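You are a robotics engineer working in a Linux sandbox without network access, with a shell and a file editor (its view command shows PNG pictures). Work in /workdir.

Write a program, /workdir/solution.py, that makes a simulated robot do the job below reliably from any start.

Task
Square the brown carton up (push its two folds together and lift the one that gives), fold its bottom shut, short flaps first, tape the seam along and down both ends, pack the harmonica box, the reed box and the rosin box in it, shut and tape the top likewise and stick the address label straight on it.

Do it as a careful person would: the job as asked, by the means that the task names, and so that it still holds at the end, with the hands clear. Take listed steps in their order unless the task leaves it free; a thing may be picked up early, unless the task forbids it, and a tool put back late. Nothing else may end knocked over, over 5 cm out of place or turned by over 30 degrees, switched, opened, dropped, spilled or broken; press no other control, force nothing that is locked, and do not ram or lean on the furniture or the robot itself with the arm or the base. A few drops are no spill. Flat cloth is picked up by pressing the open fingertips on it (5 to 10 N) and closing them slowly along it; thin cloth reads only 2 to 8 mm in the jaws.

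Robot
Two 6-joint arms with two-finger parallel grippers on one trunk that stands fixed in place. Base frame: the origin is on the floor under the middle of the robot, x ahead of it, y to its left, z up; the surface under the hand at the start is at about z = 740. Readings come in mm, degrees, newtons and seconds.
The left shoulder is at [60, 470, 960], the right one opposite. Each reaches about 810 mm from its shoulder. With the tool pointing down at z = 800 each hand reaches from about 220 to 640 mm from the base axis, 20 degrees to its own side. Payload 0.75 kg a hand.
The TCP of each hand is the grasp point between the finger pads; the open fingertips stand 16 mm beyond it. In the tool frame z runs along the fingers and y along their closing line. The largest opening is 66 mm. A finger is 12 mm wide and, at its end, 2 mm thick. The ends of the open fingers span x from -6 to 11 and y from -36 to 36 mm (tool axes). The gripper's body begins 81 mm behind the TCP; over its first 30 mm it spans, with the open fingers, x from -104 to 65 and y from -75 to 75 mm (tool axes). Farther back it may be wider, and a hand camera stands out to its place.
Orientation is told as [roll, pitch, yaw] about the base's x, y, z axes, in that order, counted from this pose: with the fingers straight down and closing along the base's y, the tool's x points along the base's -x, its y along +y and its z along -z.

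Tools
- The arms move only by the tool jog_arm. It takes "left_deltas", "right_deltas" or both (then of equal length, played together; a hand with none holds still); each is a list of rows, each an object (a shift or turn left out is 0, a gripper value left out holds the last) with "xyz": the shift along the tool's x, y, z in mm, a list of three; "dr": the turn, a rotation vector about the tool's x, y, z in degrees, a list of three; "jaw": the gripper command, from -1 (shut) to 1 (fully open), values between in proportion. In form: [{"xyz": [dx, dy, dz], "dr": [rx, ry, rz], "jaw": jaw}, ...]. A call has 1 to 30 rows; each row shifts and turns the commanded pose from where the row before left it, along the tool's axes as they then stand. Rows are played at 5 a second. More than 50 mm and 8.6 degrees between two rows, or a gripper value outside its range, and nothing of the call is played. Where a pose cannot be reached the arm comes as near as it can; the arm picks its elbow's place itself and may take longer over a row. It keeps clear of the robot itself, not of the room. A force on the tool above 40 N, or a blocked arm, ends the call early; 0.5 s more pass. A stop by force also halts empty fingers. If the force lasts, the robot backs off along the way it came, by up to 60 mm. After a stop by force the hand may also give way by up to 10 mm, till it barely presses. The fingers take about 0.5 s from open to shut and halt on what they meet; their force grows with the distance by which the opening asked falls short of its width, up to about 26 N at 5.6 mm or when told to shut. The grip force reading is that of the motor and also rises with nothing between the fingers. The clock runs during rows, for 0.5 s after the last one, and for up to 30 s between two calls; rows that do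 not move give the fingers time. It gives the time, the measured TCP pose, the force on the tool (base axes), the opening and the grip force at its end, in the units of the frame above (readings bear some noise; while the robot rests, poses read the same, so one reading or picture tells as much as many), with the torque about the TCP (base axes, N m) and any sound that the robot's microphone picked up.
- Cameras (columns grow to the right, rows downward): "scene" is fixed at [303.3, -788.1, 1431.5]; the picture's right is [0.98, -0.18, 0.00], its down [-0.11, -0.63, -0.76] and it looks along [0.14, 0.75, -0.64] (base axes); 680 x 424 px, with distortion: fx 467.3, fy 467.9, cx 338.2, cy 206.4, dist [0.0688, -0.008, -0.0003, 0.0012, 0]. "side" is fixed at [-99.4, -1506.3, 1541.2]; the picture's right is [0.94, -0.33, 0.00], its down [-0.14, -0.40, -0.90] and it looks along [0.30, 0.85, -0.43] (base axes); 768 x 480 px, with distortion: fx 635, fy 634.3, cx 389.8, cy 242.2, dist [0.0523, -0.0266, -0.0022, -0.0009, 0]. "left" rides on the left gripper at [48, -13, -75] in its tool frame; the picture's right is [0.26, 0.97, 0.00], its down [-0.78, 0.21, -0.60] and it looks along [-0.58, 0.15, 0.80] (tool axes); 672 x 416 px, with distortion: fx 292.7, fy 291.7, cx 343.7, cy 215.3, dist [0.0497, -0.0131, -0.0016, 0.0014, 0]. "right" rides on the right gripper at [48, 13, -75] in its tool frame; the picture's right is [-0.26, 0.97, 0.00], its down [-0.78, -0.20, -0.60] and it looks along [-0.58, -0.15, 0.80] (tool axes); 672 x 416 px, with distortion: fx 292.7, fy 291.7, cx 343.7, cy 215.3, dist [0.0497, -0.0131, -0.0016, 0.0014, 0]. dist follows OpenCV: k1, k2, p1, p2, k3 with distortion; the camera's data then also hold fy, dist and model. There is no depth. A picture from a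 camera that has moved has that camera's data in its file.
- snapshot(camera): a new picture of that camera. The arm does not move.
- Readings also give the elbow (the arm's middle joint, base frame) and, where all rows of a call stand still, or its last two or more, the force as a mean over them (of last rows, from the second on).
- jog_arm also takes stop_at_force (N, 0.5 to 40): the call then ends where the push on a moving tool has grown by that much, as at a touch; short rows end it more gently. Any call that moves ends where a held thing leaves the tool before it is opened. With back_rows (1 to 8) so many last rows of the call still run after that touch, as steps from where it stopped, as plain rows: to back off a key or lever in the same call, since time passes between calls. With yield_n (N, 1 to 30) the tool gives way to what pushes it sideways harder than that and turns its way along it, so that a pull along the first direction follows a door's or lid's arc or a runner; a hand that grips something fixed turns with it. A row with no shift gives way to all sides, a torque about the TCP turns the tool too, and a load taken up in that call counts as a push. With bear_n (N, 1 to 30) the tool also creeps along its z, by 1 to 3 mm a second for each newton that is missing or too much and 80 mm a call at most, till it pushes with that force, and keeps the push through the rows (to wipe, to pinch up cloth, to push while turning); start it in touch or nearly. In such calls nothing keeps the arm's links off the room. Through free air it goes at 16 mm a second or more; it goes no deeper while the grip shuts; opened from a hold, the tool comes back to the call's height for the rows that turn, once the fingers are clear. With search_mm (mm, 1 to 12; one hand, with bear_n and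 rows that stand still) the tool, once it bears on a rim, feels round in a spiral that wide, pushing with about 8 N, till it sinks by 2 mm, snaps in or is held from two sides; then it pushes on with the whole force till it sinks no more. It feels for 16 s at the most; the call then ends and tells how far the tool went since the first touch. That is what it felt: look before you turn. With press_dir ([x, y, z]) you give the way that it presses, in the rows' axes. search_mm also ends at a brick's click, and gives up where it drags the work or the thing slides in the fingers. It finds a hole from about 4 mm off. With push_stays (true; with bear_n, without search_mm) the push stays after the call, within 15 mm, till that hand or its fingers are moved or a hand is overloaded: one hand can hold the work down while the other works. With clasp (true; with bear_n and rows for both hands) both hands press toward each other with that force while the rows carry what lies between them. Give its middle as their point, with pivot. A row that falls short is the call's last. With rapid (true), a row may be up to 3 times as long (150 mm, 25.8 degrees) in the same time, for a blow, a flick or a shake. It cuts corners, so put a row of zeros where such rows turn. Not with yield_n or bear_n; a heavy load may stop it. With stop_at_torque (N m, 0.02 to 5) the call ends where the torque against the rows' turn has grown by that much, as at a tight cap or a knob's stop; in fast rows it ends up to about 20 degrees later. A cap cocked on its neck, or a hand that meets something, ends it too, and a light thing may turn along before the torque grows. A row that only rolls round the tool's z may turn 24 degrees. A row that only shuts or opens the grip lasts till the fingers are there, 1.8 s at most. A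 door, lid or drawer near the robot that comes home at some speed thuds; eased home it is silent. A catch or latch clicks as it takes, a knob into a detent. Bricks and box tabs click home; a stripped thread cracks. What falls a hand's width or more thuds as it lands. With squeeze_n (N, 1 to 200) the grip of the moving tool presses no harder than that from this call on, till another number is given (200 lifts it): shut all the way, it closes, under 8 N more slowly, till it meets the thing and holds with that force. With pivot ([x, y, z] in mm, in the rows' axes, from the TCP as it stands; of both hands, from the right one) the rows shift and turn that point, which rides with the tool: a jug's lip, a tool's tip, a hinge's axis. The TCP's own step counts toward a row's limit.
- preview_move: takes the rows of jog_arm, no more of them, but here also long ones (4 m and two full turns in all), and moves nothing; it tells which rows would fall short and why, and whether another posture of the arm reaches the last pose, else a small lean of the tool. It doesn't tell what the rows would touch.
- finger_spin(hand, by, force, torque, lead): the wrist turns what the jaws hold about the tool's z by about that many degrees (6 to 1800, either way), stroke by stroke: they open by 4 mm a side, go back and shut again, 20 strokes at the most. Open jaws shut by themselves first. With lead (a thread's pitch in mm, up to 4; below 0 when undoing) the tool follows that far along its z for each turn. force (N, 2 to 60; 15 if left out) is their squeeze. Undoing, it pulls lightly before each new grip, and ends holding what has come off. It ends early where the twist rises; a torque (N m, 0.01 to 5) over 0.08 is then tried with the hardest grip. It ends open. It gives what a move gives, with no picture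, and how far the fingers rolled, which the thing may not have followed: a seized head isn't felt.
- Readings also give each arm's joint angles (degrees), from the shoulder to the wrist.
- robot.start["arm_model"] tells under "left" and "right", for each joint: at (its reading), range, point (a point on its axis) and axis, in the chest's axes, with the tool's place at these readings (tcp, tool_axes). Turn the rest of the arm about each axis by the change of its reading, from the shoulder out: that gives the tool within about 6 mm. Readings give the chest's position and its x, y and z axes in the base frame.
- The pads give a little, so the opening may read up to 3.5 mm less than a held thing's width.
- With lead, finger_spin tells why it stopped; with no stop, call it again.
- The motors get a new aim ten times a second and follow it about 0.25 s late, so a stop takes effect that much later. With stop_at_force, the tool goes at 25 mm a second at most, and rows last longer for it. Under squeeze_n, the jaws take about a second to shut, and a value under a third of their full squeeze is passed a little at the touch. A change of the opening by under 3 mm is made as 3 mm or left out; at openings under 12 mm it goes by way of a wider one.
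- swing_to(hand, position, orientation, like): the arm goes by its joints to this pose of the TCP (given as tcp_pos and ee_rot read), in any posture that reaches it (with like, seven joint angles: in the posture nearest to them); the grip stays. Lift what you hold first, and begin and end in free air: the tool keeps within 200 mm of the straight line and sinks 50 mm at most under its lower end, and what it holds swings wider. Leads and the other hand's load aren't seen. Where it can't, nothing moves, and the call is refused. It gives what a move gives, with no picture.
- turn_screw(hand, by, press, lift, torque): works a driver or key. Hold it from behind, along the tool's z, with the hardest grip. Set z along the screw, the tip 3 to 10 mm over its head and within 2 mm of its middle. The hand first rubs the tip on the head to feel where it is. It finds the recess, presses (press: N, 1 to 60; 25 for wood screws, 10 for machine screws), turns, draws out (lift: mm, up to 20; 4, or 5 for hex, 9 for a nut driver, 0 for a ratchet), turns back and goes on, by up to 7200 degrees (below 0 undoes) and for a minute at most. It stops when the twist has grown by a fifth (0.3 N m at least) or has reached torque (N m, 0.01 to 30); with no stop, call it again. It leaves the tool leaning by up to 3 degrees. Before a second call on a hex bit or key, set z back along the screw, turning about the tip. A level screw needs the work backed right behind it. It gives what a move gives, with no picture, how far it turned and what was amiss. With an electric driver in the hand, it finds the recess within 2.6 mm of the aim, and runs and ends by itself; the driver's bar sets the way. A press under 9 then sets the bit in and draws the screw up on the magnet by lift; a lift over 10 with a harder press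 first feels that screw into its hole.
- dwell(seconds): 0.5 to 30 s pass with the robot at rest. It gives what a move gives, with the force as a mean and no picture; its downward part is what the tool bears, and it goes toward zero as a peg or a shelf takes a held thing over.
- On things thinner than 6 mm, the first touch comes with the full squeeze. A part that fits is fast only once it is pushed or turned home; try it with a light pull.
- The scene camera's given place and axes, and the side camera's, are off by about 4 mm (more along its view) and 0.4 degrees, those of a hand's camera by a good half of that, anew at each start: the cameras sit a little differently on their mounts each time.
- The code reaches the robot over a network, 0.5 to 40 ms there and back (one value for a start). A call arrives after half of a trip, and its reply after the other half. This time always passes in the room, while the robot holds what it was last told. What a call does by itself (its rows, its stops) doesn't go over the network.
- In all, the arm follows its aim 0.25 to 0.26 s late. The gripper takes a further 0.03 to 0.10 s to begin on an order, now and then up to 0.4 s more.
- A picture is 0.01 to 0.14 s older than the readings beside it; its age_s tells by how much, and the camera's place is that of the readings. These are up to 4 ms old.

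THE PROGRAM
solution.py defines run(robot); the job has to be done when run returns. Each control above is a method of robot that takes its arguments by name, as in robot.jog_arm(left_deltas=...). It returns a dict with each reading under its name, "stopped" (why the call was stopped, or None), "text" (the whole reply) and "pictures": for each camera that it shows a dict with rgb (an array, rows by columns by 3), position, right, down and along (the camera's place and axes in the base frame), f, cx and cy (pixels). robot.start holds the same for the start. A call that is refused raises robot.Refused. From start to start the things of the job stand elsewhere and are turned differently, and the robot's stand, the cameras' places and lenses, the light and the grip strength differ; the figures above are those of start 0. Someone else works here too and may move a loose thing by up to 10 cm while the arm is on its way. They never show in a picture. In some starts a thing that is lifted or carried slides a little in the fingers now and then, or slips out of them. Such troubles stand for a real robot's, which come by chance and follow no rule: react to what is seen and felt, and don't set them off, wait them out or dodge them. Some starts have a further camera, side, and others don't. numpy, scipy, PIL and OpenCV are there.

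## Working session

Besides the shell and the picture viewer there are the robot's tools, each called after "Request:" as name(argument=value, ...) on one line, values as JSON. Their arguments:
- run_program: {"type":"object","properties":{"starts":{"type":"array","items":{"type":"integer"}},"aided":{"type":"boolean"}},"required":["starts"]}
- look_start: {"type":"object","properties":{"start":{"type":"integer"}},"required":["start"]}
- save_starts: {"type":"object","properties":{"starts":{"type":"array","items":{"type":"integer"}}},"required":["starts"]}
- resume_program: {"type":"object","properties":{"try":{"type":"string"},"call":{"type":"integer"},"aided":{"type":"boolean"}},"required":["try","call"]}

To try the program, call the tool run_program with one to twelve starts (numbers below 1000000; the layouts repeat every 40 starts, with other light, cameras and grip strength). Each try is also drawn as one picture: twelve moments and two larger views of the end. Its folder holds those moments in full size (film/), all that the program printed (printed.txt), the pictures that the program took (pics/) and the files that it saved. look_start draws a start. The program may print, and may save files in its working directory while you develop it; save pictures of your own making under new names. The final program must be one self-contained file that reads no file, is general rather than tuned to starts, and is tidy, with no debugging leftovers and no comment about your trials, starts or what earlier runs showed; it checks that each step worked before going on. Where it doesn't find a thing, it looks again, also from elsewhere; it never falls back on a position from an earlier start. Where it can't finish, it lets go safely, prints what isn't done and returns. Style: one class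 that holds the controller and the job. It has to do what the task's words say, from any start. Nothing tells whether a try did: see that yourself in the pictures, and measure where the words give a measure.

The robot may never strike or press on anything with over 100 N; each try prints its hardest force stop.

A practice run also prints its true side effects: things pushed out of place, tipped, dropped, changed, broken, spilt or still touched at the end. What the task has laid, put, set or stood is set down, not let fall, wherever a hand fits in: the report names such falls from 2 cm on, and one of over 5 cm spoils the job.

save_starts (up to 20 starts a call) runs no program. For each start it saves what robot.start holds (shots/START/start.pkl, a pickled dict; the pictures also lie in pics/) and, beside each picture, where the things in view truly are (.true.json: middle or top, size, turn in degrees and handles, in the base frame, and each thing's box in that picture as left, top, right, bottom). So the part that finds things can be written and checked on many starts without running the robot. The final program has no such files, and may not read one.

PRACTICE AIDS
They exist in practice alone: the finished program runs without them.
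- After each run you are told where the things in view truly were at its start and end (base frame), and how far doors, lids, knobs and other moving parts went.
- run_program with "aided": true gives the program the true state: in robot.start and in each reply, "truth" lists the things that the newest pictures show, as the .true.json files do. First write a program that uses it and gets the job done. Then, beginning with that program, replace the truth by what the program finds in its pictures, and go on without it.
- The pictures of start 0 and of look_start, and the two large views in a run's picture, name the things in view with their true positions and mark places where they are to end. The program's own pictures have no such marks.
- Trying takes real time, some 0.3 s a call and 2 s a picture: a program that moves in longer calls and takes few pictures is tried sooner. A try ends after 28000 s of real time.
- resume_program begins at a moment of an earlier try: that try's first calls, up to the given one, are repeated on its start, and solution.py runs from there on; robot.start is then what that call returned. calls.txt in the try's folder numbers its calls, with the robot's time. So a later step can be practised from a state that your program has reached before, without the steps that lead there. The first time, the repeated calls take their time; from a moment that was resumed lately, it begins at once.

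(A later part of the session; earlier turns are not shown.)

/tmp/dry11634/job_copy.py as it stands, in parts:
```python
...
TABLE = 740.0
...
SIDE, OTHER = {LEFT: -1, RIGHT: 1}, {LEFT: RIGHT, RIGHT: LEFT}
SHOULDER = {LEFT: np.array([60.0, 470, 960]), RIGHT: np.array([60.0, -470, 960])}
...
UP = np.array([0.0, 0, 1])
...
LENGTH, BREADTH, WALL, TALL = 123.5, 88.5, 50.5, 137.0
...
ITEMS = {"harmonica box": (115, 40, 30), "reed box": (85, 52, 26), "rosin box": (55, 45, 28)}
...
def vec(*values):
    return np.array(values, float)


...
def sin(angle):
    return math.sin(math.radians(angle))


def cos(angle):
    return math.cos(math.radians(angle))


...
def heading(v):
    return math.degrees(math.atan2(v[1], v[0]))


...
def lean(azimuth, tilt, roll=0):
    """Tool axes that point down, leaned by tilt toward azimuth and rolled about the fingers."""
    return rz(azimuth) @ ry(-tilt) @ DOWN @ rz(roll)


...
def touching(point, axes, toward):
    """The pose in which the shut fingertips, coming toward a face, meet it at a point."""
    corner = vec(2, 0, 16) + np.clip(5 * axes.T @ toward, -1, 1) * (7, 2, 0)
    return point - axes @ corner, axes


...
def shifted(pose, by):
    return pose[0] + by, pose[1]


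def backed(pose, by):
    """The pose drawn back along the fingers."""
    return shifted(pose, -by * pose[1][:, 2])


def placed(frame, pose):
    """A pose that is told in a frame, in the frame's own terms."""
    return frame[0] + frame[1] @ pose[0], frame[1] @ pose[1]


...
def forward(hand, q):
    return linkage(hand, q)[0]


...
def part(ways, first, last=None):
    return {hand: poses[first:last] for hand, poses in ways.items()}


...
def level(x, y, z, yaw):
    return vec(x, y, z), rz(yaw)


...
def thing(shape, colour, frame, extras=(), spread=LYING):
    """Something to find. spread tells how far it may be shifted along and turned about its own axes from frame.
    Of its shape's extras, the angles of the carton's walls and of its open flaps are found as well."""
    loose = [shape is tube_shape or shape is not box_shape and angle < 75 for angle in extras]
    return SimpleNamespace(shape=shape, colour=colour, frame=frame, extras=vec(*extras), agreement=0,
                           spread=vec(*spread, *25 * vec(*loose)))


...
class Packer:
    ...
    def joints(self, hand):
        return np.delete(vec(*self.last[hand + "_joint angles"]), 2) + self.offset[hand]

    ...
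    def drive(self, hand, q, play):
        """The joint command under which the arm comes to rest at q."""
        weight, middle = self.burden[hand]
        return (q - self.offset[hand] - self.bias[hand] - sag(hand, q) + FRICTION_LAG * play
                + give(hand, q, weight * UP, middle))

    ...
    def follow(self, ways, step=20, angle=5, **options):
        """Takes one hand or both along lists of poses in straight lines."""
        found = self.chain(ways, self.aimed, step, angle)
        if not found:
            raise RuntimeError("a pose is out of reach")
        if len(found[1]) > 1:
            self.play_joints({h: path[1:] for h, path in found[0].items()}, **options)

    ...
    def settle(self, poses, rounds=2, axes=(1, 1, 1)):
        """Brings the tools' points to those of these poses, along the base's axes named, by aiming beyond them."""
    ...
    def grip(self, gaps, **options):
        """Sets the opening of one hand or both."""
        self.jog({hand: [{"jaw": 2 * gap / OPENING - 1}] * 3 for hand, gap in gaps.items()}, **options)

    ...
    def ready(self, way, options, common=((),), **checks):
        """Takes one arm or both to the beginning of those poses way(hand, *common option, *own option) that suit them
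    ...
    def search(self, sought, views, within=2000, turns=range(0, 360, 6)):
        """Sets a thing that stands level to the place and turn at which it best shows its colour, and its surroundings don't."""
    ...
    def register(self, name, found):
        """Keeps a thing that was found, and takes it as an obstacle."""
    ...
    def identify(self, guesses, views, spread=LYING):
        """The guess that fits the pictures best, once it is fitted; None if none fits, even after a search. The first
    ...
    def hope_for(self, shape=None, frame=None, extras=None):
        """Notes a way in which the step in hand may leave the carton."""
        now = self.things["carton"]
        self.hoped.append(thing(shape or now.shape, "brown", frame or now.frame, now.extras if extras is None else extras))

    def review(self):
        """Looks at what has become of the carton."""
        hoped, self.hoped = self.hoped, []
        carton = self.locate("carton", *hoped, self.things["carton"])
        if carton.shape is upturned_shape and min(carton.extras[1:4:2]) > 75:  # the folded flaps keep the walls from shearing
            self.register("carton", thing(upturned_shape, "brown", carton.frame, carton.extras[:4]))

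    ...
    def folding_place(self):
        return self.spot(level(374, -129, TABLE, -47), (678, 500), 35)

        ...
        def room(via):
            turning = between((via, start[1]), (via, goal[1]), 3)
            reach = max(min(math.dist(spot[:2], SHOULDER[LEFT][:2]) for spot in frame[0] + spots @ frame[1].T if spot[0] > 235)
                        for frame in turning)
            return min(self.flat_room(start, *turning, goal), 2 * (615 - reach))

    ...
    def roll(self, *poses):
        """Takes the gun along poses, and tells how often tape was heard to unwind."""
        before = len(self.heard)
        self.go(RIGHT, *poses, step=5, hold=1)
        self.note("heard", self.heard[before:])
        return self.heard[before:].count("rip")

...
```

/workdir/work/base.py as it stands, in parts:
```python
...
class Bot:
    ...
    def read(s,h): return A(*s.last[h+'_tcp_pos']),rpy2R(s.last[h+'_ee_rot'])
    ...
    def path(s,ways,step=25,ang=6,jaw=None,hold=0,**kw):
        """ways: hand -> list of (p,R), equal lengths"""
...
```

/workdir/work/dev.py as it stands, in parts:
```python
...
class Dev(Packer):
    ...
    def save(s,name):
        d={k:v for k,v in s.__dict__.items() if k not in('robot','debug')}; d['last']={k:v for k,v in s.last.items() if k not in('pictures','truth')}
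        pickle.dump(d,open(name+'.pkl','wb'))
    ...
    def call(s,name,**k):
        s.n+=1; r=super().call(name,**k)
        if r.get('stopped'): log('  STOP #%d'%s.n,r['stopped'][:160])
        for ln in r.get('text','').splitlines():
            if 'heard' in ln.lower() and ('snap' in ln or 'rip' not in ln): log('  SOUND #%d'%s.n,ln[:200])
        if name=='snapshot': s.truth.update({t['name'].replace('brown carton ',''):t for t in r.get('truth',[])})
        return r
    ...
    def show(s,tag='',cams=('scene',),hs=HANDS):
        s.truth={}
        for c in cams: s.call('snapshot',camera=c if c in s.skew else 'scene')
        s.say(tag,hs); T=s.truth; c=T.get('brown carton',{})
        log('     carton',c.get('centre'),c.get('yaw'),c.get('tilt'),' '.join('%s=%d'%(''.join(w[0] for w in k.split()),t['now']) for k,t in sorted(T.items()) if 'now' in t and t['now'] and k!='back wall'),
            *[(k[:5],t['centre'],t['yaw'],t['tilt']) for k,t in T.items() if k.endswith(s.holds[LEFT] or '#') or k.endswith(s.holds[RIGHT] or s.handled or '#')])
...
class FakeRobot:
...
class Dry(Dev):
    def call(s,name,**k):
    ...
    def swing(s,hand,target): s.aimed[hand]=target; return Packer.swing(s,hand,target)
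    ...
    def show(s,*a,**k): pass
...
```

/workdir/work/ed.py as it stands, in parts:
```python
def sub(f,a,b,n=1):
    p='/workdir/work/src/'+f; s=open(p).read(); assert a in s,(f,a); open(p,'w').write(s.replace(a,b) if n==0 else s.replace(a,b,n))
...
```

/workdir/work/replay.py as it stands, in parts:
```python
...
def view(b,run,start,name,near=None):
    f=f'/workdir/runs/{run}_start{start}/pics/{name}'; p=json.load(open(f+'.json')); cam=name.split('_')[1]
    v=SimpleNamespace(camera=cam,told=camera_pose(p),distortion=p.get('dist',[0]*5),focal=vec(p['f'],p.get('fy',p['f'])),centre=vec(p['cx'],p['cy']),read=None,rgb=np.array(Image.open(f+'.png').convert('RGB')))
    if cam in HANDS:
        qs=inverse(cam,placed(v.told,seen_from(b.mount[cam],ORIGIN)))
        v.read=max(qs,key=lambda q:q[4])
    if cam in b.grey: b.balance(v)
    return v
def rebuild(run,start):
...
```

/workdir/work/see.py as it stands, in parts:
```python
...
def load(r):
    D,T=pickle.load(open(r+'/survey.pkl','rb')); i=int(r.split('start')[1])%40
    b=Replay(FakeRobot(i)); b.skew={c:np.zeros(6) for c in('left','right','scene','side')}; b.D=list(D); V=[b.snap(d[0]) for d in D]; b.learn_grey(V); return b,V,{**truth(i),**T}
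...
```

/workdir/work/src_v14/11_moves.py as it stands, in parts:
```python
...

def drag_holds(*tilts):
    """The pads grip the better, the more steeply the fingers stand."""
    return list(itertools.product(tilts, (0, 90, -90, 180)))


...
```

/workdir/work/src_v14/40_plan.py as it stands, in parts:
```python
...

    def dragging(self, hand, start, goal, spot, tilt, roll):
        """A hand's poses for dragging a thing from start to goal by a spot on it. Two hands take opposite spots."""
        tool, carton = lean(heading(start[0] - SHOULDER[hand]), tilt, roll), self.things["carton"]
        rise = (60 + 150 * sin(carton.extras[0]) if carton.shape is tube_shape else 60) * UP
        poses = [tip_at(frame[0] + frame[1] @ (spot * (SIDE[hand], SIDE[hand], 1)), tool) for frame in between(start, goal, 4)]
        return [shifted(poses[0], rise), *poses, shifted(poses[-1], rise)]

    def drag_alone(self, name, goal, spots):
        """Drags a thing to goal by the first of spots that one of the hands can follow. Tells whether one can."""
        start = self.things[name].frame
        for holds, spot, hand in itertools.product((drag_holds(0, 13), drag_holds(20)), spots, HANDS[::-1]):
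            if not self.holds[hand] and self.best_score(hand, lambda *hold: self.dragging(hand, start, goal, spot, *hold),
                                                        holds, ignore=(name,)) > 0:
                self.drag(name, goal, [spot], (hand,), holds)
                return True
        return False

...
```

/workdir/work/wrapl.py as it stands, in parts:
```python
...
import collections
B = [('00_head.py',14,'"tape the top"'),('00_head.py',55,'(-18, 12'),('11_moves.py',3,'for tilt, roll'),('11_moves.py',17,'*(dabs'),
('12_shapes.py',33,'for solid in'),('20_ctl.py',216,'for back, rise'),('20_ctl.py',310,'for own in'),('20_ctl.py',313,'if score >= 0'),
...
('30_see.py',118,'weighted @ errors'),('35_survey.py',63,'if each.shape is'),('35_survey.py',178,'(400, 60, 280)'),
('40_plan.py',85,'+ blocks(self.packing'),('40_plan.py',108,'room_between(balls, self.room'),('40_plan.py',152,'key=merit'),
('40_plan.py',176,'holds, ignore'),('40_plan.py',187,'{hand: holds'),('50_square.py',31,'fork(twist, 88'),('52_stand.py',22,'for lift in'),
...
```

```bash
cd /workdir/work && cat src/30_see.py && sed -n 1,180p src/35_survey.py | grep -n "def " ; sed -n '/def locate(/,/def locate_gun/p' src/35_survey.py
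```

```text
    # ---- Finding things

    def snap(self, camera):
        """Takes a picture. Its colours are divided by the table's, and what the dark arms hide is marked."""
        picture = self.call("snapshot", camera=camera)["pictures"][camera]
        view = SimpleNamespace(camera=camera, told=camera_pose(picture), distortion=picture.get("dist", [0] * 5),
                               focal=vec(picture["f"], picture.get("fy", picture["f"])), centre=vec(picture["cx"], picture["cy"]),
                               read=self.joints(camera) - self.offset[camera] if camera in HANDS else None,
                               rgb=picture["rgb"])
        if camera in self.grey:
            self.balance(view)
        return view

    def balance(self, view):
        view.balanced, view.likeness = cv2.GaussianBlur(view.rgb / self.grey[view.camera], (0, 0), 0.6), {}
        dark = (view.balanced.max(axis=2) < 0.5) & (np.ptp(view.balanced, axis=2) < 0.1)
        thick = cv2.morphologyEx(dark.astype(np.uint8), cv2.MORPH_OPEN, np.ones((7, 7)))
        view.hidden = cv2.dilate(thick, np.ones((5, 5))).astype(np.float32)

    def learn_grey(self, views):
        """Takes the colour of the table as each camera sees it."""
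        for camera in {view.camera for view in views}:
            colours = np.vstack([self.from_above(view, view.rgb, TABLE)[20:70].reshape(-1, 3)
                                 for view in views if view.camera == camera])
            colours = colours[colours.min(axis=1) > 60].astype(np.float32)
            least_brown = colours[np.argsort(colours[:, 0] / colours[:, 2])]
            self.grey[camera] = np.median(least_brown[len(colours) // 10:len(colours) // 2], axis=0)
        for view in views:
            self.balance(view)

    def eye(self, view, arm=None, skew=None):
        """Where the camera truly was."""
        camera = view.camera
        skew = self.skew[camera] if skew is None else skew
        pose = placed(view.told, (skew[:3], turn(skew[3:])))
        if camera not in HANDS:
            return pose
        offset, shift = (self.offset[camera], self.shift[camera]) if arm is None else (arm[:6], arm[6:])
        return placed(shifted(forward(camera, view.read + offset), shift), seen_from(forward(camera, view.read), pose))

    def from_above(self, view, image, height, beyond=0):
        """An image of a view, laid out on the level GRID at a height."""
        return sample(image, project(view, self.eye(view), plane(height)).reshape(GRID.shape), beyond)

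    def screens(self, sought):
        """What may hide a thing besides the arms: the carton."""
        return self.room.get("carton", ()) if sought.colour != "brown" else ()

    def search(self, sought, views, within=2000, turns=range(0, 360, 6)):
        """Sets a thing that stands level to the place and turn at which it best shows its colour, and its surroundings don't."""
        solids = sought.shape(*sought.extras)
        lines = np.array([pair for solid in solids for pair in itertools.combinations(0.9 * solid + 0.1 * solid.mean(axis=0), 2)])
        lengths = np.linalg.norm(lines[:, 1] - lines[:, 0], axis=1)
        lines = lines[self.random.choice(len(lines), 100, p=lengths / lengths.sum())]
        corners = np.vstack(solids)
        ring = np.array([corners[np.argmax(corners @ (way + UP / 100))] + 20 * way
                         for way in (rz(a)[0] for a in range(5, 366, 15))])
        along = np.cumsum([0, *np.linalg.norm(np.diff(ring, axis=0), axis=1)])
        around = np.column_stack([np.interp(np.linspace(0, along[-1], 40), along, values) for values in ring.T])
        points = np.vstack([lines[:, 0] + self.random.random((100, 1)) * (lines[:, 1] - lines[:, 0]), around])
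        weights = [1 / len(lines)] * len(lines) + [-0.5 / len(around)] * len(around)
        heights = np.round(points[:, 2] / 15) * 15 + sought.frame[0][2]
        maps = {}
        for height in set(heights):
            sight = [~screened(plane(height), self.eye(view), self.screens(sought)).reshape(GRID.shape[:2])
                     * (1 - self.from_above(view, view.hidden, height, 1)) for view in views]
            shown = [np.clip(1.6 * self.from_above(view, likeness(view, sought.colour), height) - 0.3, 0, 1) for view in views]
            maps[height] = np.sum(np.multiply(sight, shown), axis=0) / (np.sum(sight, axis=0) + 0.3)
        allowed = np.linalg.norm(GRID - sought.frame[0][:2], axis=2) < within
        best = 0, sought.frame
        for axes in (rz(angle) @ sought.frame[1] for angle in turns):
            score = allowed * sum(weight * cv2.warpAffine(maps[height], vec((1, 0, -y), (0, 1, -x)), GRID.shape[1::-1])
                                  for weight, height, (x, y, _) in zip(weights, heights, points @ axes.T / CELL))
            if score.max() > best[0]:
                best = score.max(), (vec(*GRID.reshape(-1, 2)[score.argmax()], sought.frame[0][2]), axes)
        sought.frame = best[1]
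        return best[0]

    def fit(self, things, views, reaches=(14, 10, 7, 4, 3, 3), calibrate=False):
        """Moves things, and if asked the cameras and arms, till the things' outlines lie on the pictures' edges."""
        hands, cameras = (HANDS, sorted(self.grey)) if calibrate else ((), ())
        spreads = [each.spread for each in things] + [ARM_SPREAD for _ in hands] + [SKEW_SPREAD[int(c in HANDS)] for c in cameras]
        splits = np.cumsum([len(s) for s in spreads])[:-1]
        spread = np.concatenate(spreads)
        values = np.concatenate([0 * each.spread for each in things] + [np.append(self.offset[h], self.shift[h]) for h in hands]
                                + [self.skew[c] for c in cameras])
        changes = np.diag(spread)[spread > 0]

        def state(values):
            parts = iter(np.split(values, splits))
            poses = [(placed(each.frame, (v[:3], turn(v[3:6]))), each.extras + v[6:]) for each, v in zip(things, parts)]
            return poses, dict(zip(hands, parts)), dict(zip(cameras, parts))

        def scene(values):
            poses, arms, skews = state(values)
            return ([[frame[0] + solid @ frame[1].T for solid in each.shape(*extras)]
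                     for each, (frame, extras) in zip(things, poses)],
                    [self.eye(view, arms.get(view.camera), skews.get(view.camera)) for view in views])

        def misses(values):
            solids, eyes = scene(values)
            corners = [np.vstack(shape) for shape in solids]
            return np.concatenate([[]] + [((project(views[v], eyes[v], corners[t][i] + share * (corners[t][j] - corners[t][i]))
                                            - pixels) * outward).sum(axis=1) for t, v, i, j, share, pixels, outward in matches])

        for reach in reaches:
            solids, eyes = scene(values)
            matches, counts = [], np.zeros((len(things), 2))
            for (t, each), (v, view) in itertools.product(enumerate(things), enumerate(views)):
                i, j, share = outline(solids[t], eyes[v], 8 / view.focal[0])
                if not len(i):
                    continue
                corners = np.vstack(solids[t])
                points, onward = (corners[i] + s * (corners[j] - corners[i]) for s in (share, share + 0.01))
                pixels, ahead = project(view, eyes[v], points), project(view, eyes[v], onward)
                outward = (ahead - pixels)[:, ::-1] * (1, -1) / (np.linalg.norm(ahead - pixels, axis=1, keepdims=True) + 1e-9)
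                away, found, in_sight = edges(view, each.colour, pixels, outward, reach)
                agrees = found & (np.abs(away) < 1.5)
                counts[t] += np.sum(agrees), np.sum(agrees | in_sight & ~screened(points, eyes[v], self.screens(each)))
                matches.append((t, v, *[a[found] for a in (i, j, share, pixels + away[:, None] * outward, outward)]))
            errors = misses(values)
            slopes = np.column_stack([(misses(values + 1e-3 * change) - errors) * 1e3 for change in changes])
            step = np.zeros(len(changes))
            for soft in (0.3 + reach / 8) * vec(4, 2, 1, 1, 1, 1):
                weighted = slopes.T / (1 + ((errors + slopes @ step) / soft) ** 2)
                step = -np.linalg.solve(weighted @ slopes + np.eye(len(step)),
                                        weighted @ errors + values[spread > 0] / spread[spread > 0])
            values = values + step @ changes
        poses, arms, skews = state(values)
        self.debug = matches, misses(values), scene(values)
        for each, pose, (agreeing, in_sight) in zip(things, poses, counts):
            (each.frame, each.extras), each.agreement = pose, agreeing / (in_sight + 5)
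        for hand, arm in arms.items():
            self.aimed[hand] = self.aimed[hand] + arm[:6] - self.offset[hand]
            self.offset[hand], self.shift[hand] = arm[:6], arm[6:]
        self.skew.update(skews)
2:    def register(self, name, found):
12:    def find(self, sought, views, within=2000, twins=(0,)):
20:    def fixed_views(self):
23:    def look(self, hand, target, sights):
27:        def way(azimuth, tilt, reach, roll):
36:    def looks(self, target, hands, aside=0):
47:    def identify(self, guesses, views, spread=LYING):
50:        def merit(entry):
53:        def best_of(tries):
71:    def locate(self, name, *guesses, hands=HANDS):
88:    def glance(self, name, *hands):
95:    def confirm(self, name, *hands):
102:    def in_hand(self, hand, spread):
111:    def hope_for(self, shape=None, frame=None, extras=None):
116:    def review(self):
123:    def survey(self):
143:    def find_all(self, views):
162:    def map_table(self, views):
    def locate(self, name, *guesses, hands=HANDS):
        """Looks at a thing, if need be from several sides. It is expected as one of guesses, or else as it last was."""
        guesses = guesses or [self.things[name]]
        self.register(name, guesses[0])
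        frame, views = guesses[0].frame, []
        middle = frame[0] + frame[1] @ np.mean([solid.mean(axis=0) for solid in guesses[0].shape(*guesses[0].extras)], axis=0)
        for aside in (0, *self.random.uniform((25, -45), (45, -25))):
            views += self.looks(middle, hands, aside)
            found = self.identify(guesses, views) or aside and self.identify(guesses, views, ASLANT)
            if found:
                if name == "carton" and aside:
                    height = next(each.frame[0][2] for each in guesses if each.shape is found.shape)
                    found.frame = level(*found.frame[0][:2], height, yaw_of(found.frame))
                self.register(name, found)
                return found
        raise RuntimeError(f"the {name} isn't found")

    def glance(self, name, *hands):
        """Looks at a thing from where the hands are, and gives its place."""
        found = self.identify([self.things[name]], [self.snap(hand) for hand in hands] + self.fixed_views())
        if found:
            self.register(name, found)
        return self.things[name].frame

    def confirm(self, name, *hands):
        """Checks that a thing has stayed in its place, and gives this. Raises if it hasn't."""
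        before = self.things[name].frame
        if any(apart(self.glance(name, *hands), before) > (12, 8)):
            raise RuntimeError(f"the {name} has moved")
        return self.things[name].frame

    def in_hand(self, hand, spread):
        """Looks how what a hand holds lies in it, and gives the hand's pose in its frame."""
        known = self.things[self.holds[hand]]
        held = thing(known.shape, known.colour, placed(self.pose(hand), seen_from(self.grasp[hand], ORIGIN)), (), spread)
        self.fit([held], [self.snap(camera) for camera in self.skew])
        if held.agreement < 0.3:
            raise RuntimeError(f"the {self.holds[hand]} isn't seen in the {hand} hand")
        return seen_from(held.frame, self.pose(hand))

    def hope_for(self, shape=None, frame=None, extras=None):
        """Notes a way in which the step in hand may leave the carton."""
        now = self.things["carton"]
        self.hoped.append(thing(shape or now.shape, "brown", frame or now.frame, now.extras if extras is None else extras))

    def review(self):
        """Looks at what has become of the carton."""
        hoped, self.hoped = self.hoped, []
        carton = self.locate("carton", *hoped, self.things["carton"])
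        if carton.shape is upturned_shape and min(carton.extras[1:4:2]) > 75:  # the folded flaps keep the walls from shearing
            self.register("carton", thing(upturned_shape, "brown", carton.frame, carton.extras[:4]))

    def survey(self):
        """Looks the table over, finds the things, and learns from their outlines how the arms and cameras are off."""
        self.room["unseen"] = block((500, 0, 780), (900, 1500, 80)) + block((820, -250, 880), (400, 700, 300))
        self.travel(RIGHT, REST)
        views = []
        for jitter in (0, 5):
            for hand in HANDS:
                for q in SURVEY[hand]:
                    self.travel(hand, q + jitter * vec(1, -1, -1, 1, 1, 1))
                    views.append(self.snap(hand))
                self.travel(hand, REST)
            views += self.fixed_views()
            if self.find_all(views):
                break
        else:
            raise RuntimeError("not all things were found")
        del self.room["unseen"]
        self.home = self.things["gun"].frame
        self.map_table(views)

    def find_all(self, views):
        self.learn_grey(views)
        flat = thing(flat_shape, "brown", level(0, 0, TABLE, 0))
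        self.search(flat, views, turns=range(0, 180, 4))
        flats = [thing(flat_shape, "brown", (flat.frame[0], flat.frame[1] @ rz(about))) for about in (0, 180)]
        for each in flats:
            self.fit([each], views, (25, 18, 12, 8, 5, 4), calibrate=True)
        found = {"carton": max(flats, key=lambda each: each.agreement)}
        self.fit([found["carton"]], views, (12, 8, 5), calibrate=True)
        for name, size in ITEMS.items():
            found[name] = self.find(small_box(name, ORIGIN, size[2]), views, twins=(0, 90))
        found["gun"] = self.find(thing(gun_shape, "blue", level(0, 0, TABLE + 29, 0)), views)
        found["label"] = label = self.find(thing(label_shape, "white", level(0, 0, TABLE + 75, 0)), views)
        label.frame = level(*label.frame[0], wrap(yaw_of(label.frame), 180))
        self.fit(list(found.values()), views, (5, 4, 3), calibrate=True)
        for name, each in found.items():
            self.register(name, each)
        return min(each.agreement for each in found.values()) > 0.45

    def map_table(self, views):
        """Finds the bare table and its near edge, and takes whatever else stands at its far side as an obstacle."""
        colours = np.array([self.from_above(view, view.balanced, TABLE) for view in views])
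        sight = np.array([self.from_above(view, view.hidden, TABLE, 1) == 0 for view in views])
        shade = colours.mean(axis=3)
        grey = sight & (np.ptp(colours, axis=3) < 0.07 * shade) & (np.abs(shade - 1) < 0.35)
        bare = cv2.medianBlur((grey.sum(axis=0) > 0.3 * sight.sum(axis=0)).astype(np.uint8), 5)
        blue = np.ma.median(np.ma.array(colours[..., 2], mask=~sight), axis=0)  # the table is bluer than the floor
        xs, ys = GRID[1:-1, 0, 0], GRID[0, 1:-1, 1]
        rise = np.ma.median(blue[2:] - blue[:-2], axis=1)
        self.edge = xs[np.argmax(rise * (xs > 180) * (xs < 400))]
        fall = np.ma.median((blue[:, :-2] - blue[:, 2:])[1:-1][np.abs(xs - self.edge - 150) < 140], axis=0)
        self.end = ys[np.argmax(fall * (ys > 330))]
        known = [box for name in self.things for box in self.room[name]]
        other = [(x, y) for x, y in GRID[1::3, 1::3][cv2.dilate(bare, np.ones((5, 5)))[1::3, 1::3] == 0]
                 if x > self.edge + 400 and room_between(vec((x, y, TABLE, 0)), known) > 45]
        self.room["clutter"] = [box for middle in range(-700, 461, 60)
                                for box in block((190 + min([x for x, y in other if abs(y - middle) <= 30] + [900]), middle, 880),
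                                                 (400, 60, 280))]
```

```bash
cd /workdir && python3 - <<'E'
from PIL import Image, ImageDraw
d='runs/085_start223/pics/'
names=['295_left','297_right','304_scene','321_left','323_right','324_scene']
W,H=504,312
im=Image.new('RGB',(3*W,2*H))
for i,n in enumerate(names):
    p=Image.open(d+n+'.png').convert('RGB').resize((W,H)); ImageDraw.Draw(p).text((4,4),n,fill=(255,255,0)); im.paste(p,((i%3)*W,(i//3)*H))
im.save('work/c1.png')
E
```

```text
(no output)
```

View /workdir/work/c1.png

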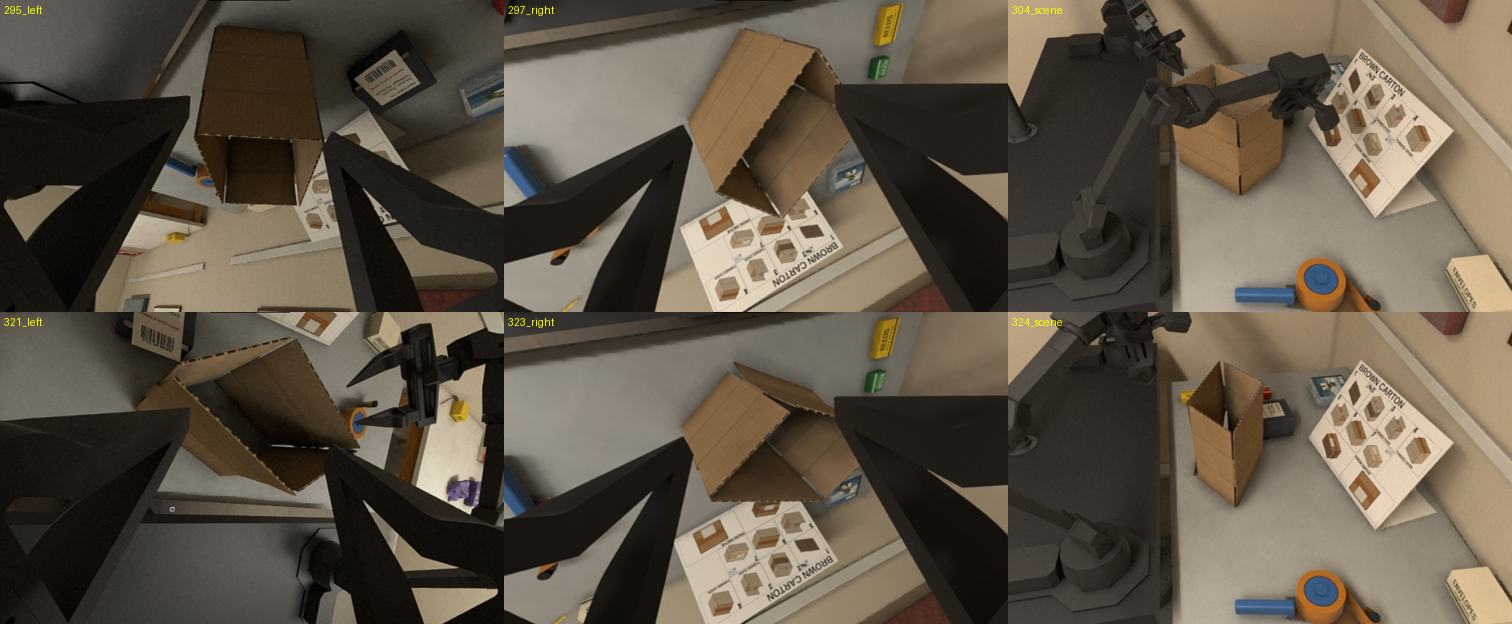

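```bash
cd /workdir/work && sed -n 1,75p src/35_survey.py && grep -n "def upturned_shape" -B32 -A22 src/12_shapes.py
```

```text
    def register(self, name, found):
        """Keeps a thing that was found, and takes it as an obstacle."""
        self.things[name] = found
        if name in ("gun", "label"):
            frame = found.frame[0], found.frame[1] @ rx(180 * (found.shape is overturned_shape))
            self.room[name] = blocks(frame, *(GUN_BOXES if name == "gun" else FEEDER_BOXES))
        else:
            corners = np.vstack(found.shape(*found.extras))
            self.room[name] = blocks(found.frame, ((corners.max(axis=0) + corners.min(axis=0)) / 2, np.ptp(corners, axis=0)))

    def find(self, sought, views, within=2000, twins=(0,)):
        """Searches and fits a thing. Of its turns by twins, which look much alike, it keeps the one that fits best."""
        self.search(sought, views, within)
        tries = [moved(sought, (sought.frame[0], sought.frame[1] @ rz(twin))) for twin in twins]
        for each in tries:
            self.fit([each], views)
        return max(tries, key=lambda each: each.agreement)

    def fixed_views(self):
        return [self.snap(camera) for camera in self.skew if camera not in HANDS]

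    def look(self, hand, target, sights):
        """Takes a picture of target with a hand's camera, from the best of sights: azimuth, tilt and distance."""
        place, axes = self.mount[hand]

        def way(azimuth, tilt, reach, roll):
            sight = lean(azimuth, tilt, roll)
            tool = sight @ rz(90) @ rx(-10) @ axes.T
            return [(target - reach * sight[:, 2] - tool @ place, tool)]

        options = [(*sight, roll) for sight in sights for roll in (0, 45, -45, 90, -90)]
        self.ready_one(hand, way, options)
        return self.snap(hand)

    def looks(self, target, hands, aside=0):
        """Pictures of target from those of hands that are free, with open fingers, and from the fixed cameras."""
        hands = [hand for hand in hands if not self.holds[hand]]
        if any(self.gap(hand) < 60 for hand in hands):
            self.grip({hand: OPENING for hand in hands})
        views = []
        for hand in hands:
            azimuth = heading(target - SHOULDER[hand]) + aside
            views.append(self.look(hand, target, [(azimuth + by, tilt, 470) for by in (0, -15, 15) for tilt in (35, 48)]))
        return views + self.fixed_views()

    def identify(self, guesses, views, spread=LYING):
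        """The guess that fits the pictures best, once it is fitted; None if none fits, even after a search. The first
        guess, which is the likeliest, wins a near tie."""
        def merit(entry):
            return entry[1].agreement + 0.04 * (entry[0] is guesses[0])

        def best_of(tries):
            for _, each in tries:
                self.fit([each], views)
            return max(tries, key=merit)

        for within in (0, 150, 2000):
            tries = [(each, moved(each, each.frame, spread)) for each in guesses]
            for _, each in tries if within else ():
                self.search(each, views, within, sorted(range(-180, 180, 4), key=abs)[:90 if each.colour == "blue" else 45])
            best = best_of(tries)
            rivals = [(each, moved(each, best[1].frame, spread)) for each in guesses
                      if each.shape is best[1].shape is not box_shape]
            if rivals[1:]:
                best = max(best, best_of(rivals), key=merit)
            if best[1].agreement > 0.5:
                return best[1]
        return None

    def locate(self, name, *guesses, hands=HANDS):
        """Looks at a thing, if need be from several sides. It is expected as one of guesses, or else as it last was."""
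        guesses = guesses or [self.things[name]]
        self.register(name, guesses[0])
        frame, views = guesses[0].frame, []
10-    return np.array([(x + radius * cos(a), y + radius * sin(a), z) for a in range(0, 360, 15) for z in zs])
11-
12-
13-def panels(angle, upper, lower):
14-    """The walls and flaps of the standing carton about its middle, from its near wall round by the right one."""
15-    slant = 170 * vec(cos(angle), sin(angle), 0)
16-    corners = [vec(-120, -85, 0), vec(120, -85, 0), vec(120, -85, 0) + slant, vec(-120, -85, 0) + slant]
17-    solids = []
18-    for k, (length, half, direction) in enumerate(((240, WALL, 0), (170, 47, angle), (240, WALL, 180), (170, 47, angle + 180))):
19-        parts = [cuboid((0, length), (-3.5, 0), (-half, half))]
20-        for end, fold in ((1, upper[k]), (-1, lower[k])):
21-            flap = cuboid((3, length - 3), (-1.75, 1.75), (0, end * 86)) @ rx(-end * fold).T
22-            parts.append(flap + (0, -1.75, end * half))
23-        solids += [corners[k] + solid @ rz(direction).T for solid in parts]
24-    return solids
25-
26-
27-def flat_shape():
28-    """What is seen of the flat carton from above, about the middle of its underside."""
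29-    def plate(xs, ys):
30-        return np.array([(x, y, np.interp(x, (-205, -35), (7, 13))) for x in xs for y in ys])
31-
32-    return ([plate((-205, -35), (-47, 47)), plate((-35, 205), (-WALL, WALL))]
33-            + [solid for s in (-1, 1)
34-               for solid in (plate((-202, -38), (47 * s, 133 * s)), plate((-32, 202), (WALL * s, 136.5 * s)),
35-                             cuboid((-202, -38), (125 * s, 136.5 * s), (3.5,)))])
36-
37-
38-def tube_shape(angle):
39-    return [solid @ rx(90).T + TUBE[0] for solid in panels(angle, (0,) * 4, (0,) * 4)]
40-
41-
42:def upturned_shape(near, right, far, left, shear=0):
43-    """The carton with its bottom up. Till its short flaps are folded, its walls may be out of square."""
44-    return [solid - (85 * sin(shear), 0, WALL) for solid in panels(90 - shear, (near, right, far, left), (0,) * 4)]
45-
46-
47-def upright_shape(*flaps):
48-    return [solid - WALL * UP for solid in panels(90, flaps, (90,) * 4)]
49-
50-
51-def box_shape(*size):
52-    return [cuboid(*[(0.4 - length / 2, length / 2 - 0.4) for length in size])]
53-
54-
55-def gun_shape():
56-    """The blue parts of the tape gun: its handle and the hub of its roll."""
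57-    return [cuboid((-153, -24), (-26.5, -6.5), (-14, 14)), drum(38, 9.5, 37, (24,))]
58-
59-
60-def overturned_shape():
61-    """The blue parts of the tape gun when it has fallen on its roll, so that its side plate hides most of the hub."""
62-    solids = cuboid((-153, -30), (6.5, 26.5), (-14, 14)), np.minimum(drum(38, -9.5, 36, (25,)), (99, -24, 99))
63-    return [solid @ ry(-4.3).T for solid in solids]
64-
```

```bash
cd /workdir/work && cat > t223.py <<'E'
from replay import *
b=rebuild('085',223)
G=thing(tube_shape,'brown',level(400,-250,TABLE,-90),(90,))
V=[view(b,'085',223,n) for n in ('257_left','259_right','260_scene','261_side')]
g=b.identify([G],V); print('tube',g and (fr(g.frame),g.extras,round(g.agreement,2)))
pl=b.folding_place(); print(fr(pl))
for k,sh in ((276,0),(295,0),(321,40),(321,-40),(338,30),(338,-30),(355,30),(355,-30),(387,30),(387,-30)):
    V=[view(b,'085',223,n) for n in ('%d_left'%k,'%d_right'%(k+2),'%d_scene'%(k+3),'%d_side'%(k+4))]
    g=b.identify([thing(upturned_shape,'brown',shifted(pl,(TALL+WALL)*UP),(0,0,0,0,sh))],V); print(k,sh,g and (fr(g.frame),g.extras,round(g.agreement,2)))
E
python3 t223.py
```

```text
True
tube ('(384,-339,-97)', array([94.4]), np.float64(0.71))
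(374,-129,-47)
276 0 ('(362,-117,-47)', array([1.1, 0.9, 0.1, 0.9, 5. ]), np.float64(0.72))
295 0 ('(377,-127,-47)', array([0.6, 1.2, 1.4, 0.8, 5.5]), np.float64(0.73))
321 40 None
321 -40 None
338 30 ('(371,-130,-48)', array([-4.8,  0.8,  0.6,  2.3, 27.2]), np.float64(0.6))
338 -30 None
355 30 ('(389,-109,-47)', array([-5.2,  1.1,  1.4,  1.9, 28.1]), np.float64(0.63))
355 -30 None
387 30 ('(395,-129,-49)', array([-5.1,  0.9, -1. ,  2. , 31.1]), np.float64(0.62))
387 -30 None
```

```bash
cd /workdir && python3 - <<'E'
import glob,re
for f in sorted(glob.glob('runs/0[6-8]*_start*/log.txt')):
    L=open(f).read().splitlines(); out=[]; st=''
    for l in L:
        if l.startswith('=='): st=l.split(None,5)[-1]; 
        if l.startswith('==') and 'fold the short bottom' in l: out.append('FOLD')
        if l.startswith('==') and 'folding its bottom' in l: out.append('tow')
        m=re.search(r'case\d+/4 carton (tube_s|upturn) \S+ \[([^\]]*)\] err \[[^\]]*\] \[([^\]]*)\]',l) or re.search(r'case\d+/3 carton (tube_s|upturn) \S+ \[([^\]]*)\] err \[[^\]]*\] \[([^\]]*)\]',l)
        if m and any(k in st for k in('square the','stand the','folding its bottom','short bottom')):
            t=[float(x) for x in m[2].split()]; e=[float(x) for x in m[3].split()]
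            if m[1]=='tube_s': out.append('T%.0f(%+.0f)'%(t[0],e[0]))
            elif len(t)==5: out.append('s%.1f(%+.0f)'%(t[4],e[4])+('' if t[1]<20 else '[%d,%d]'%(t[1],t[3])))
            else: out.append('[%.0f,%.0f]'%(t[1],t[3]))
    if 'FOLD' in out and f>'runs/068': print(f[5:17].replace('_start',' '),' '.join(out))
E
```

```text
068 0/l T94(-0) T94(+0) [-0,0] FOLD [89,89]
068 1/l T94(-0) T94(+0) [0,-0] FOLD [93,84]
068 11/ T94(-0) T94(-1) [-0,0] FOLD [90,86]
068 12/ T94(-0) T94(+0) [0,-0] FOLD [92,88]
068 14/ T94(-0) T94(-0) [0,-0] FOLD
068 16/ T94(+0) T94(+0) [0,0] FOLD [91,89]
068 2/l T94(-1) T94(+0) [-0,0] FOLD [90,86]
068 20/ T94(+0) T94(+1) [0,0] FOLD [90,88]
068 8/l T94(-0) T94(-0) [0,0] FOLD [93,86]
072 14/ T94(-0) [0,-0] FOLD
073 14/ T94(-0) [0,-0] FOLD [90,87]
074 12/ T94(-0) T94(-0) FOLD tow tow
074 15/ T94(-2) T94(-0) [0,0] FOLD [91,89]
074 16/ T94(+0) T94(+1) FOLD [94,93]
074 17/ T94(-0) T94(+0) [0,-0] FOLD [89,87]
074 18/ T94(-0) T94(+0) [0,0] FOLD [90,88]
074 22/ T94(-0) T94(-0) [0,-0] FOLD [89,89]
074 3/l T94(-1) T94(-1) FOLD [90,87]
074 6/l T94(-1) T94(+0) [0,0] FOLD [89,87]
074 7/l T94(-0) T94(-0) [0,-0] FOLD [89,87]
074 9/l T94(-0) T94(+0) FOLD [90,91]
075 12/ T94(-0) [0,-0] FOLD tow tow
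078 10/ T94(-0) T94(+0) s1.4(-0) FOLD [90,87]
078 12/ T94(-0) T94(-0) s2.0(+0) FOLD [90,87]
078 23/ T94(+0) T94(+1) s0.8(-0) FOLD [90,89]
078 24/ T94(-0) T94(+0) s0.8(+0) FOLD [91,89]
078 27/ T94(-2) s0.5(-1) FOLD [91,87]
078 28/ T94(-1) T94(-0) s0.5(-0) FOLD [90,88]
078 30/ T94(-0) T94(+1) s0.3(+0) FOLD [88,87]
078 31/ T94(-0) T94(-0) s0.8(+0) FOLD [89,87]
078 32/ T94(+0) T94(+0) s0.9(+0) FOLD [90,88]
078 33/ T94(-0) T94(-0) s0.3(-0) FOLD [89,90]
078 35/ T94(-0) T94(+0) s1.0(-1) FOLD [90,86]
078 39/ T94(-1) T94(-0) s1.2(+0) FOLD [92,88]
080 100 T94(-0) T94(+0) s1.5(-1) FOLD [92,85]
080 101 T94(-0) T94(+0) s-0.1(-0) FOLD [88,87]
080 114 T94(-0) T94(+0) s2.0(-0) FOLD [92,89]
080 116 T94(-0) T94(+0) s0.5(-0) FOLD [89,88]
080 117 T94(-1) T94(+0) s1.2(-1) FOLD [89,88]
080 118 T94(-0) T94(+0) s0.4(-0) FOLD [91,85]
080 84/ T94(-1) T94(-0) s0.6(+0) FOLD [90,89]
080 85/ T94(-0) T94(+0) s-0.2(-0) FOLD [88,90]
080 93/ T94(+0) T94(+0) s0.9(+0) FOLD [89,87]
080 94/ T94(-0) T94(-0) s0.2(-0) FOLD [90,87]
080 97/ T94(-0) T94(+0) s0.1(-0) FOLD [89,86]
080 99/ T94(-0) T94(-0) s0.9(+0) FOLD [90,88]
082 145 T94(-0) T94(-0) s1.1(-0) FOLD [89,87]
082 146 T94(-0) T94(-0) s1.6(-0) FOLD [90,91]
082 155 T94(-0) T94(-0) s1.6(-0) FOLD [90,87]
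082 159 T94(-1) T94(-0) s0.7(-0) FOLD [89,86]
082 160 T94(-1) T94(+0) s0.1(+0) FOLD [89,88]
082 161 T94(-0) T94(+0) s1.3(+0) FOLD [89,88]
082 162 T94(-0) T94(-0) s0.4(-0) FOLD [89,90]
082 163 T94(-0) T94(+0) s1.2(+0) FOLD [90,87]
082 166 T94(-0) T94(-0) s2.5(-0) FOLD s2.2(-0)[89,90] FOLD s2.2(-0)[89,90] FOLD s2.3(-0)[92,92] FOLD s2.3(-0)[89,91] FOLD s2.3(-0)[91,92]
082 167 T94(-0) T94(+0) s1.1(-0) FOLD [90,89]
082 180 T94(-1) T94(-0) s1.8(-0) FOLD [90,87]
082 181 T94(+0) s0.6(-0) FOLD [90,87]
084 201 T94(+0) T94(+1) s0.6(-0) FOLD
084 202 T94(-0) T94(-0) s0.8(-1) FOLD
084 205 T94(+0) T93(-0) s0.4(-0) FOLD
084 207 T94(-0) T92(-0) s-0.3(-2) FOLD
084 210 T94(-1) T93(+0) s0.9(-0) FOLD
084 211 T94(-0) T93(+0) s1.9(+0) FOLD
```

```bash
cd /workdir/work && sed -n 150,200p dev.py; cat stub.py; python3 - <<'E'
from ed import *
sub('11_moves.py','''def drag_holds(*tilts):
    """The pads grip the better, the more steeply the fingers stand."""
    return list(itertools.product(tilts, (0, 90, -90, 180)))''','''def drag_holds(*tilts, asides=(0,)):
    """How the fingers may lean, away from the shoulder or aside, and roll. The more steeply they stand, the better they grip."""
    return list(itertools.product(asides, tilts, (0, 90, -90, 180)))''')
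sub('40_plan.py','def dragging(self, hand, start, goal, spot, tilt, roll):','def dragging(self, hand, start, goal, spot, aside, tilt, roll):')
sub('40_plan.py','lean(heading(start[0] - SHOULDER[hand]), tilt, roll), self.things["carton"]','lean(heading(start[0] - SHOULDER[hand]) + aside, tilt, roll), self.things["carton"]')
sub('40_plan.py','''        for holds, spot, hand in itertools.product((drag_holds(0, 13), drag_holds(20)), spots, HANDS[::-1]):''','''        choices = drag_holds(0, 13), drag_holds(20), drag_holds(15, asides=(90, -90, 135, -135))
        for holds, spot, hand in itertools.product(choices, spots, HANDS[::-1]):''')
E
python3 dry.py "[21]" v | cut -c1-160 | head -30
```

```text
    def survey(s): pass
    def check_grip(s,*a): pass
    def check_hold(s,*a): pass
    def brownness(s,view,balls): return np.full(len(balls),.7 if len(s.notes)%1==0 and s.flip() else .4)
    def flip(s): s.fl=not getattr(s,'fl',False); return s.fl
    def in_hand(s,hand,spread):
        if NOISE and s.holds[hand]=='gun':
            g=s.grasp[hand]; return g[0],ry(-s.rng.uniform(0,10))@g[1]
        return s.grasp[hand]
    def locate(s,*a,**k):
        s.shake=NOISE; r=Dev.locate(s,*a,**k); s.shake=0; return r
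    def is_packed(s,name):
        top=s.things['carton'].frame; s.clear_for(LEFT); s.look(LEFT, top[0] - 75 * UP, itertools.product((yaw_of(top), yaw_of(top) + 180), (0, 8), (350, 400))); s.room.pop(name,None); return True
    def touch_table(s,*a): pass
    def identify(s,guesses,views,*a,**k):
        g=guesses[0]
        if getattr(s,'shake',0) and s.seeking=='carton':
            return moved(g,(g.frame[0]+vec(*s.rng.normal(0,5,2),0),rz(s.rng.normal(0,1.6))@g.frame[1]))
        return g
def resumed(robot,cls=Dev,runs='[01][0-9][0-9]_*'):
    """the Dev whose saved state matches this moment"""
    st=robot.start
    for f in sorted(glob.glob(f'/workdir/runs/{runs}/log.txt'))[::-1]:
        for k,t in re.findall(r'== (s\d+) #\d+ t=(\d+)',open(f).read()):
            if abs(float(t)-st['clock'])<40:
                p=os.path.dirname(f)+'/'+k+'.pkl'; l=pickle.load(open(p,'rb'))['last']
                if max(np.abs(vec(*l[h+'_joint angles'])-st[h+'_joint angles']).max() for h in HANDS)<.35 and max(abs(l[h+'_finger_gap']-st[h+'_finger_gap']) for h in HANDS)<1 and abs(l['clock']-st['clock'])<25:
                    log('resuming',p); b=cls(robot,p); b.fix=False; return b
    raise Exception('no state')
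import sys; sys.path.insert(0,'/workdir/work')
from dev import *
def run(robot):
    Dev.fix=False; Dev(robot).go_on()
21 OK t=1314 calls 479 cpu 52 min score 2
== look the table over
== put the reed box aside
reed box left [ 0.2  0.  -1. ] score 28
== put the rosin box aside
rosin box left [ 0.2  0.  -1. ] score 28
== put the harmonica box aside
chosen ('right', (array([ 0.,  0., 15.]), 90, 15, 0)) score 5
chosen ('right', (83.74400451308497, 35, 470, 0)) score 31
harmonica box left [-0.4  0.  -0.9] score 14
== slide the flat carton clear
chosen ('right', (array([ 0.,  0., 10.]), 0, 0, 0)) score 32
chosen ('left', (-83.07745493578552, 48, 470, -45)) score 32
chosen ('right', (26.369084207472994, 35, 470, 0)) score 32
chosen ('left', (array([180. ,  62.2,  10. ]), 0, 13, 90)) ('right', (array([180. ,  62.2,  10. ]), 0, 0, 90)) score 13
chosen ('left', (-82.54958686918789, 35, 470, 90)) score 33
chosen ('right', (25.789125518448998, 35, 470, 0)) score 32
chosen ('right', (array([ 0.,  0., 10.]), 0, 0, 0)) score 32
chosen ('left', (-80.00895279363876, 48, 470, -45)) score 33
chosen ('right', (34.912134257818735, 35, 470, -45)) score 32
== square the carton
chosen ('left', (-90,)) score 14
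chosen ('right', (0,)) score 30
chosen ('right', (90,)) score 29
chosen ('left', (-81.79196796019467, 48, 470, -45)) score 32
chosen ('right', (28.528396337758544, 35, 470, 45)) score 33
== stand the carton up
lift 35.0
chosen ('left', (-70, 30, 0)) score 11
chosen ('left', (-47.33615655865399, 48, 470, 0)) score 33
```

```bash
cd /workdir && sed -n '262,271p' runs/085_start223/calls.txt && cat > work/x223.py <<'E'
import sys; sys.path.insert(0,'/workdir/work')
from dev import *
def revive(robot,cls=Dev,extras=(0,0,0,0,5)):
    b=cls(FakeRobot(23)); b.robot=robot; b.fix=False; b.resumed=True
    b.__dict__.update(pickle.load(open('/workdir/work/re_085_223.pkl','rb')))
    b.last.update(robot.start); b.home=b.things['gun'].frame
    for h in HANDS:
        b.aimed[h]=b.joints(h); b.command[h]=forward(h,b.drive(h,b.aimed[h],0))
    for n in ITEMS: b.room.pop(n,None)
    b.register('carton',thing(upturned_shape,'brown',shifted(b.folding_place(),(TALL+WALL)*UP),extras))
    for h in HANDS: b.swing(h,b.aimed[h])
    b.review(); return b
def fold(self,d,stages=(33,50,67),over=150,finish=True):
    top = self.things["carton"].frame
    def push(hand, tilt, roll, angle, back=0):
        end = SIDE[hand]
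        normal = vec(end * cos(angle), 0, sin(angle))
        point = vec(end * 120, end*d*np.interp(angle,(50,90),(1,0.3)), -3.5) + 64 * vec(-end * sin(angle), 0, cos(angle)) + (3.5 + back) * normal
        tool = lean(90 + 90 * end, np.interp(angle, (0, 50, 95, 150), (tilt, 42, 42, 8)), roll)
        return placed(top, touching(point, tool, -normal))
    def way(hand, rise, *own):
        hold = hand, *own
        return [shifted(push(*hold, 0, 25 - rise / 5), rise * UP), push(*hold, 0, 12),
                *[push(*hold, a) for a in np.linspace(0, over, 10)],
                push(*hold, 120, 5), push(*hold, 95, 10), backed(push(*hold, 90, 30), 70)]
    self.grip({hand: 0 for hand in HANDS})
    ways, _ = self.ready(way, {hand: list(itertools.product((45, 10), (42, 30), (0, 180))) for hand in HANDS}, ignore=("carton",))
    for flaps in ((0, 90, 0, 90), (0, 90, 0, 0), (0, 0, 0, 90)):
        self.hope_for(extras=(*flaps, *self.things["carton"].extras[4:]))
    self.follow(part(ways, 1, 3), step=8)
    for k in range(3,12):
        self.follow(part(ways, k, k+1), step=8)
        if k<8 or k==11: self.show('phi %.0f'%((k-2)*over/9))
    if finish:
        for seconds in (4, 8, 16):
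            self.settle({hand: ways[hand][-4] for hand in HANDS}); self.call("dwell", seconds=seconds)
        self.follow(part(ways, -3), step=12); self.review()
E
cat > solution.py <<'E'
import sys; sys.path.insert(0,'/workdir/work')
from x223 import *
def run(robot):
    b=revive(robot); b.show('a'); b.call('dwell',seconds=30); b.show('b')
    fold(b,0,finish=False)
E
```

```text
262 522.6 s jog_arm
263 524.1 s jog_arm
264 525.4 s jog_arm
265 527.6 s jog_arm
266 527.6 s snapshot
267 528.5 s jog_arm
268 528.5 s snapshot
269 528.5 s snapshot
270 528.6 s snapshot
271 531.0 s jog_arm
```

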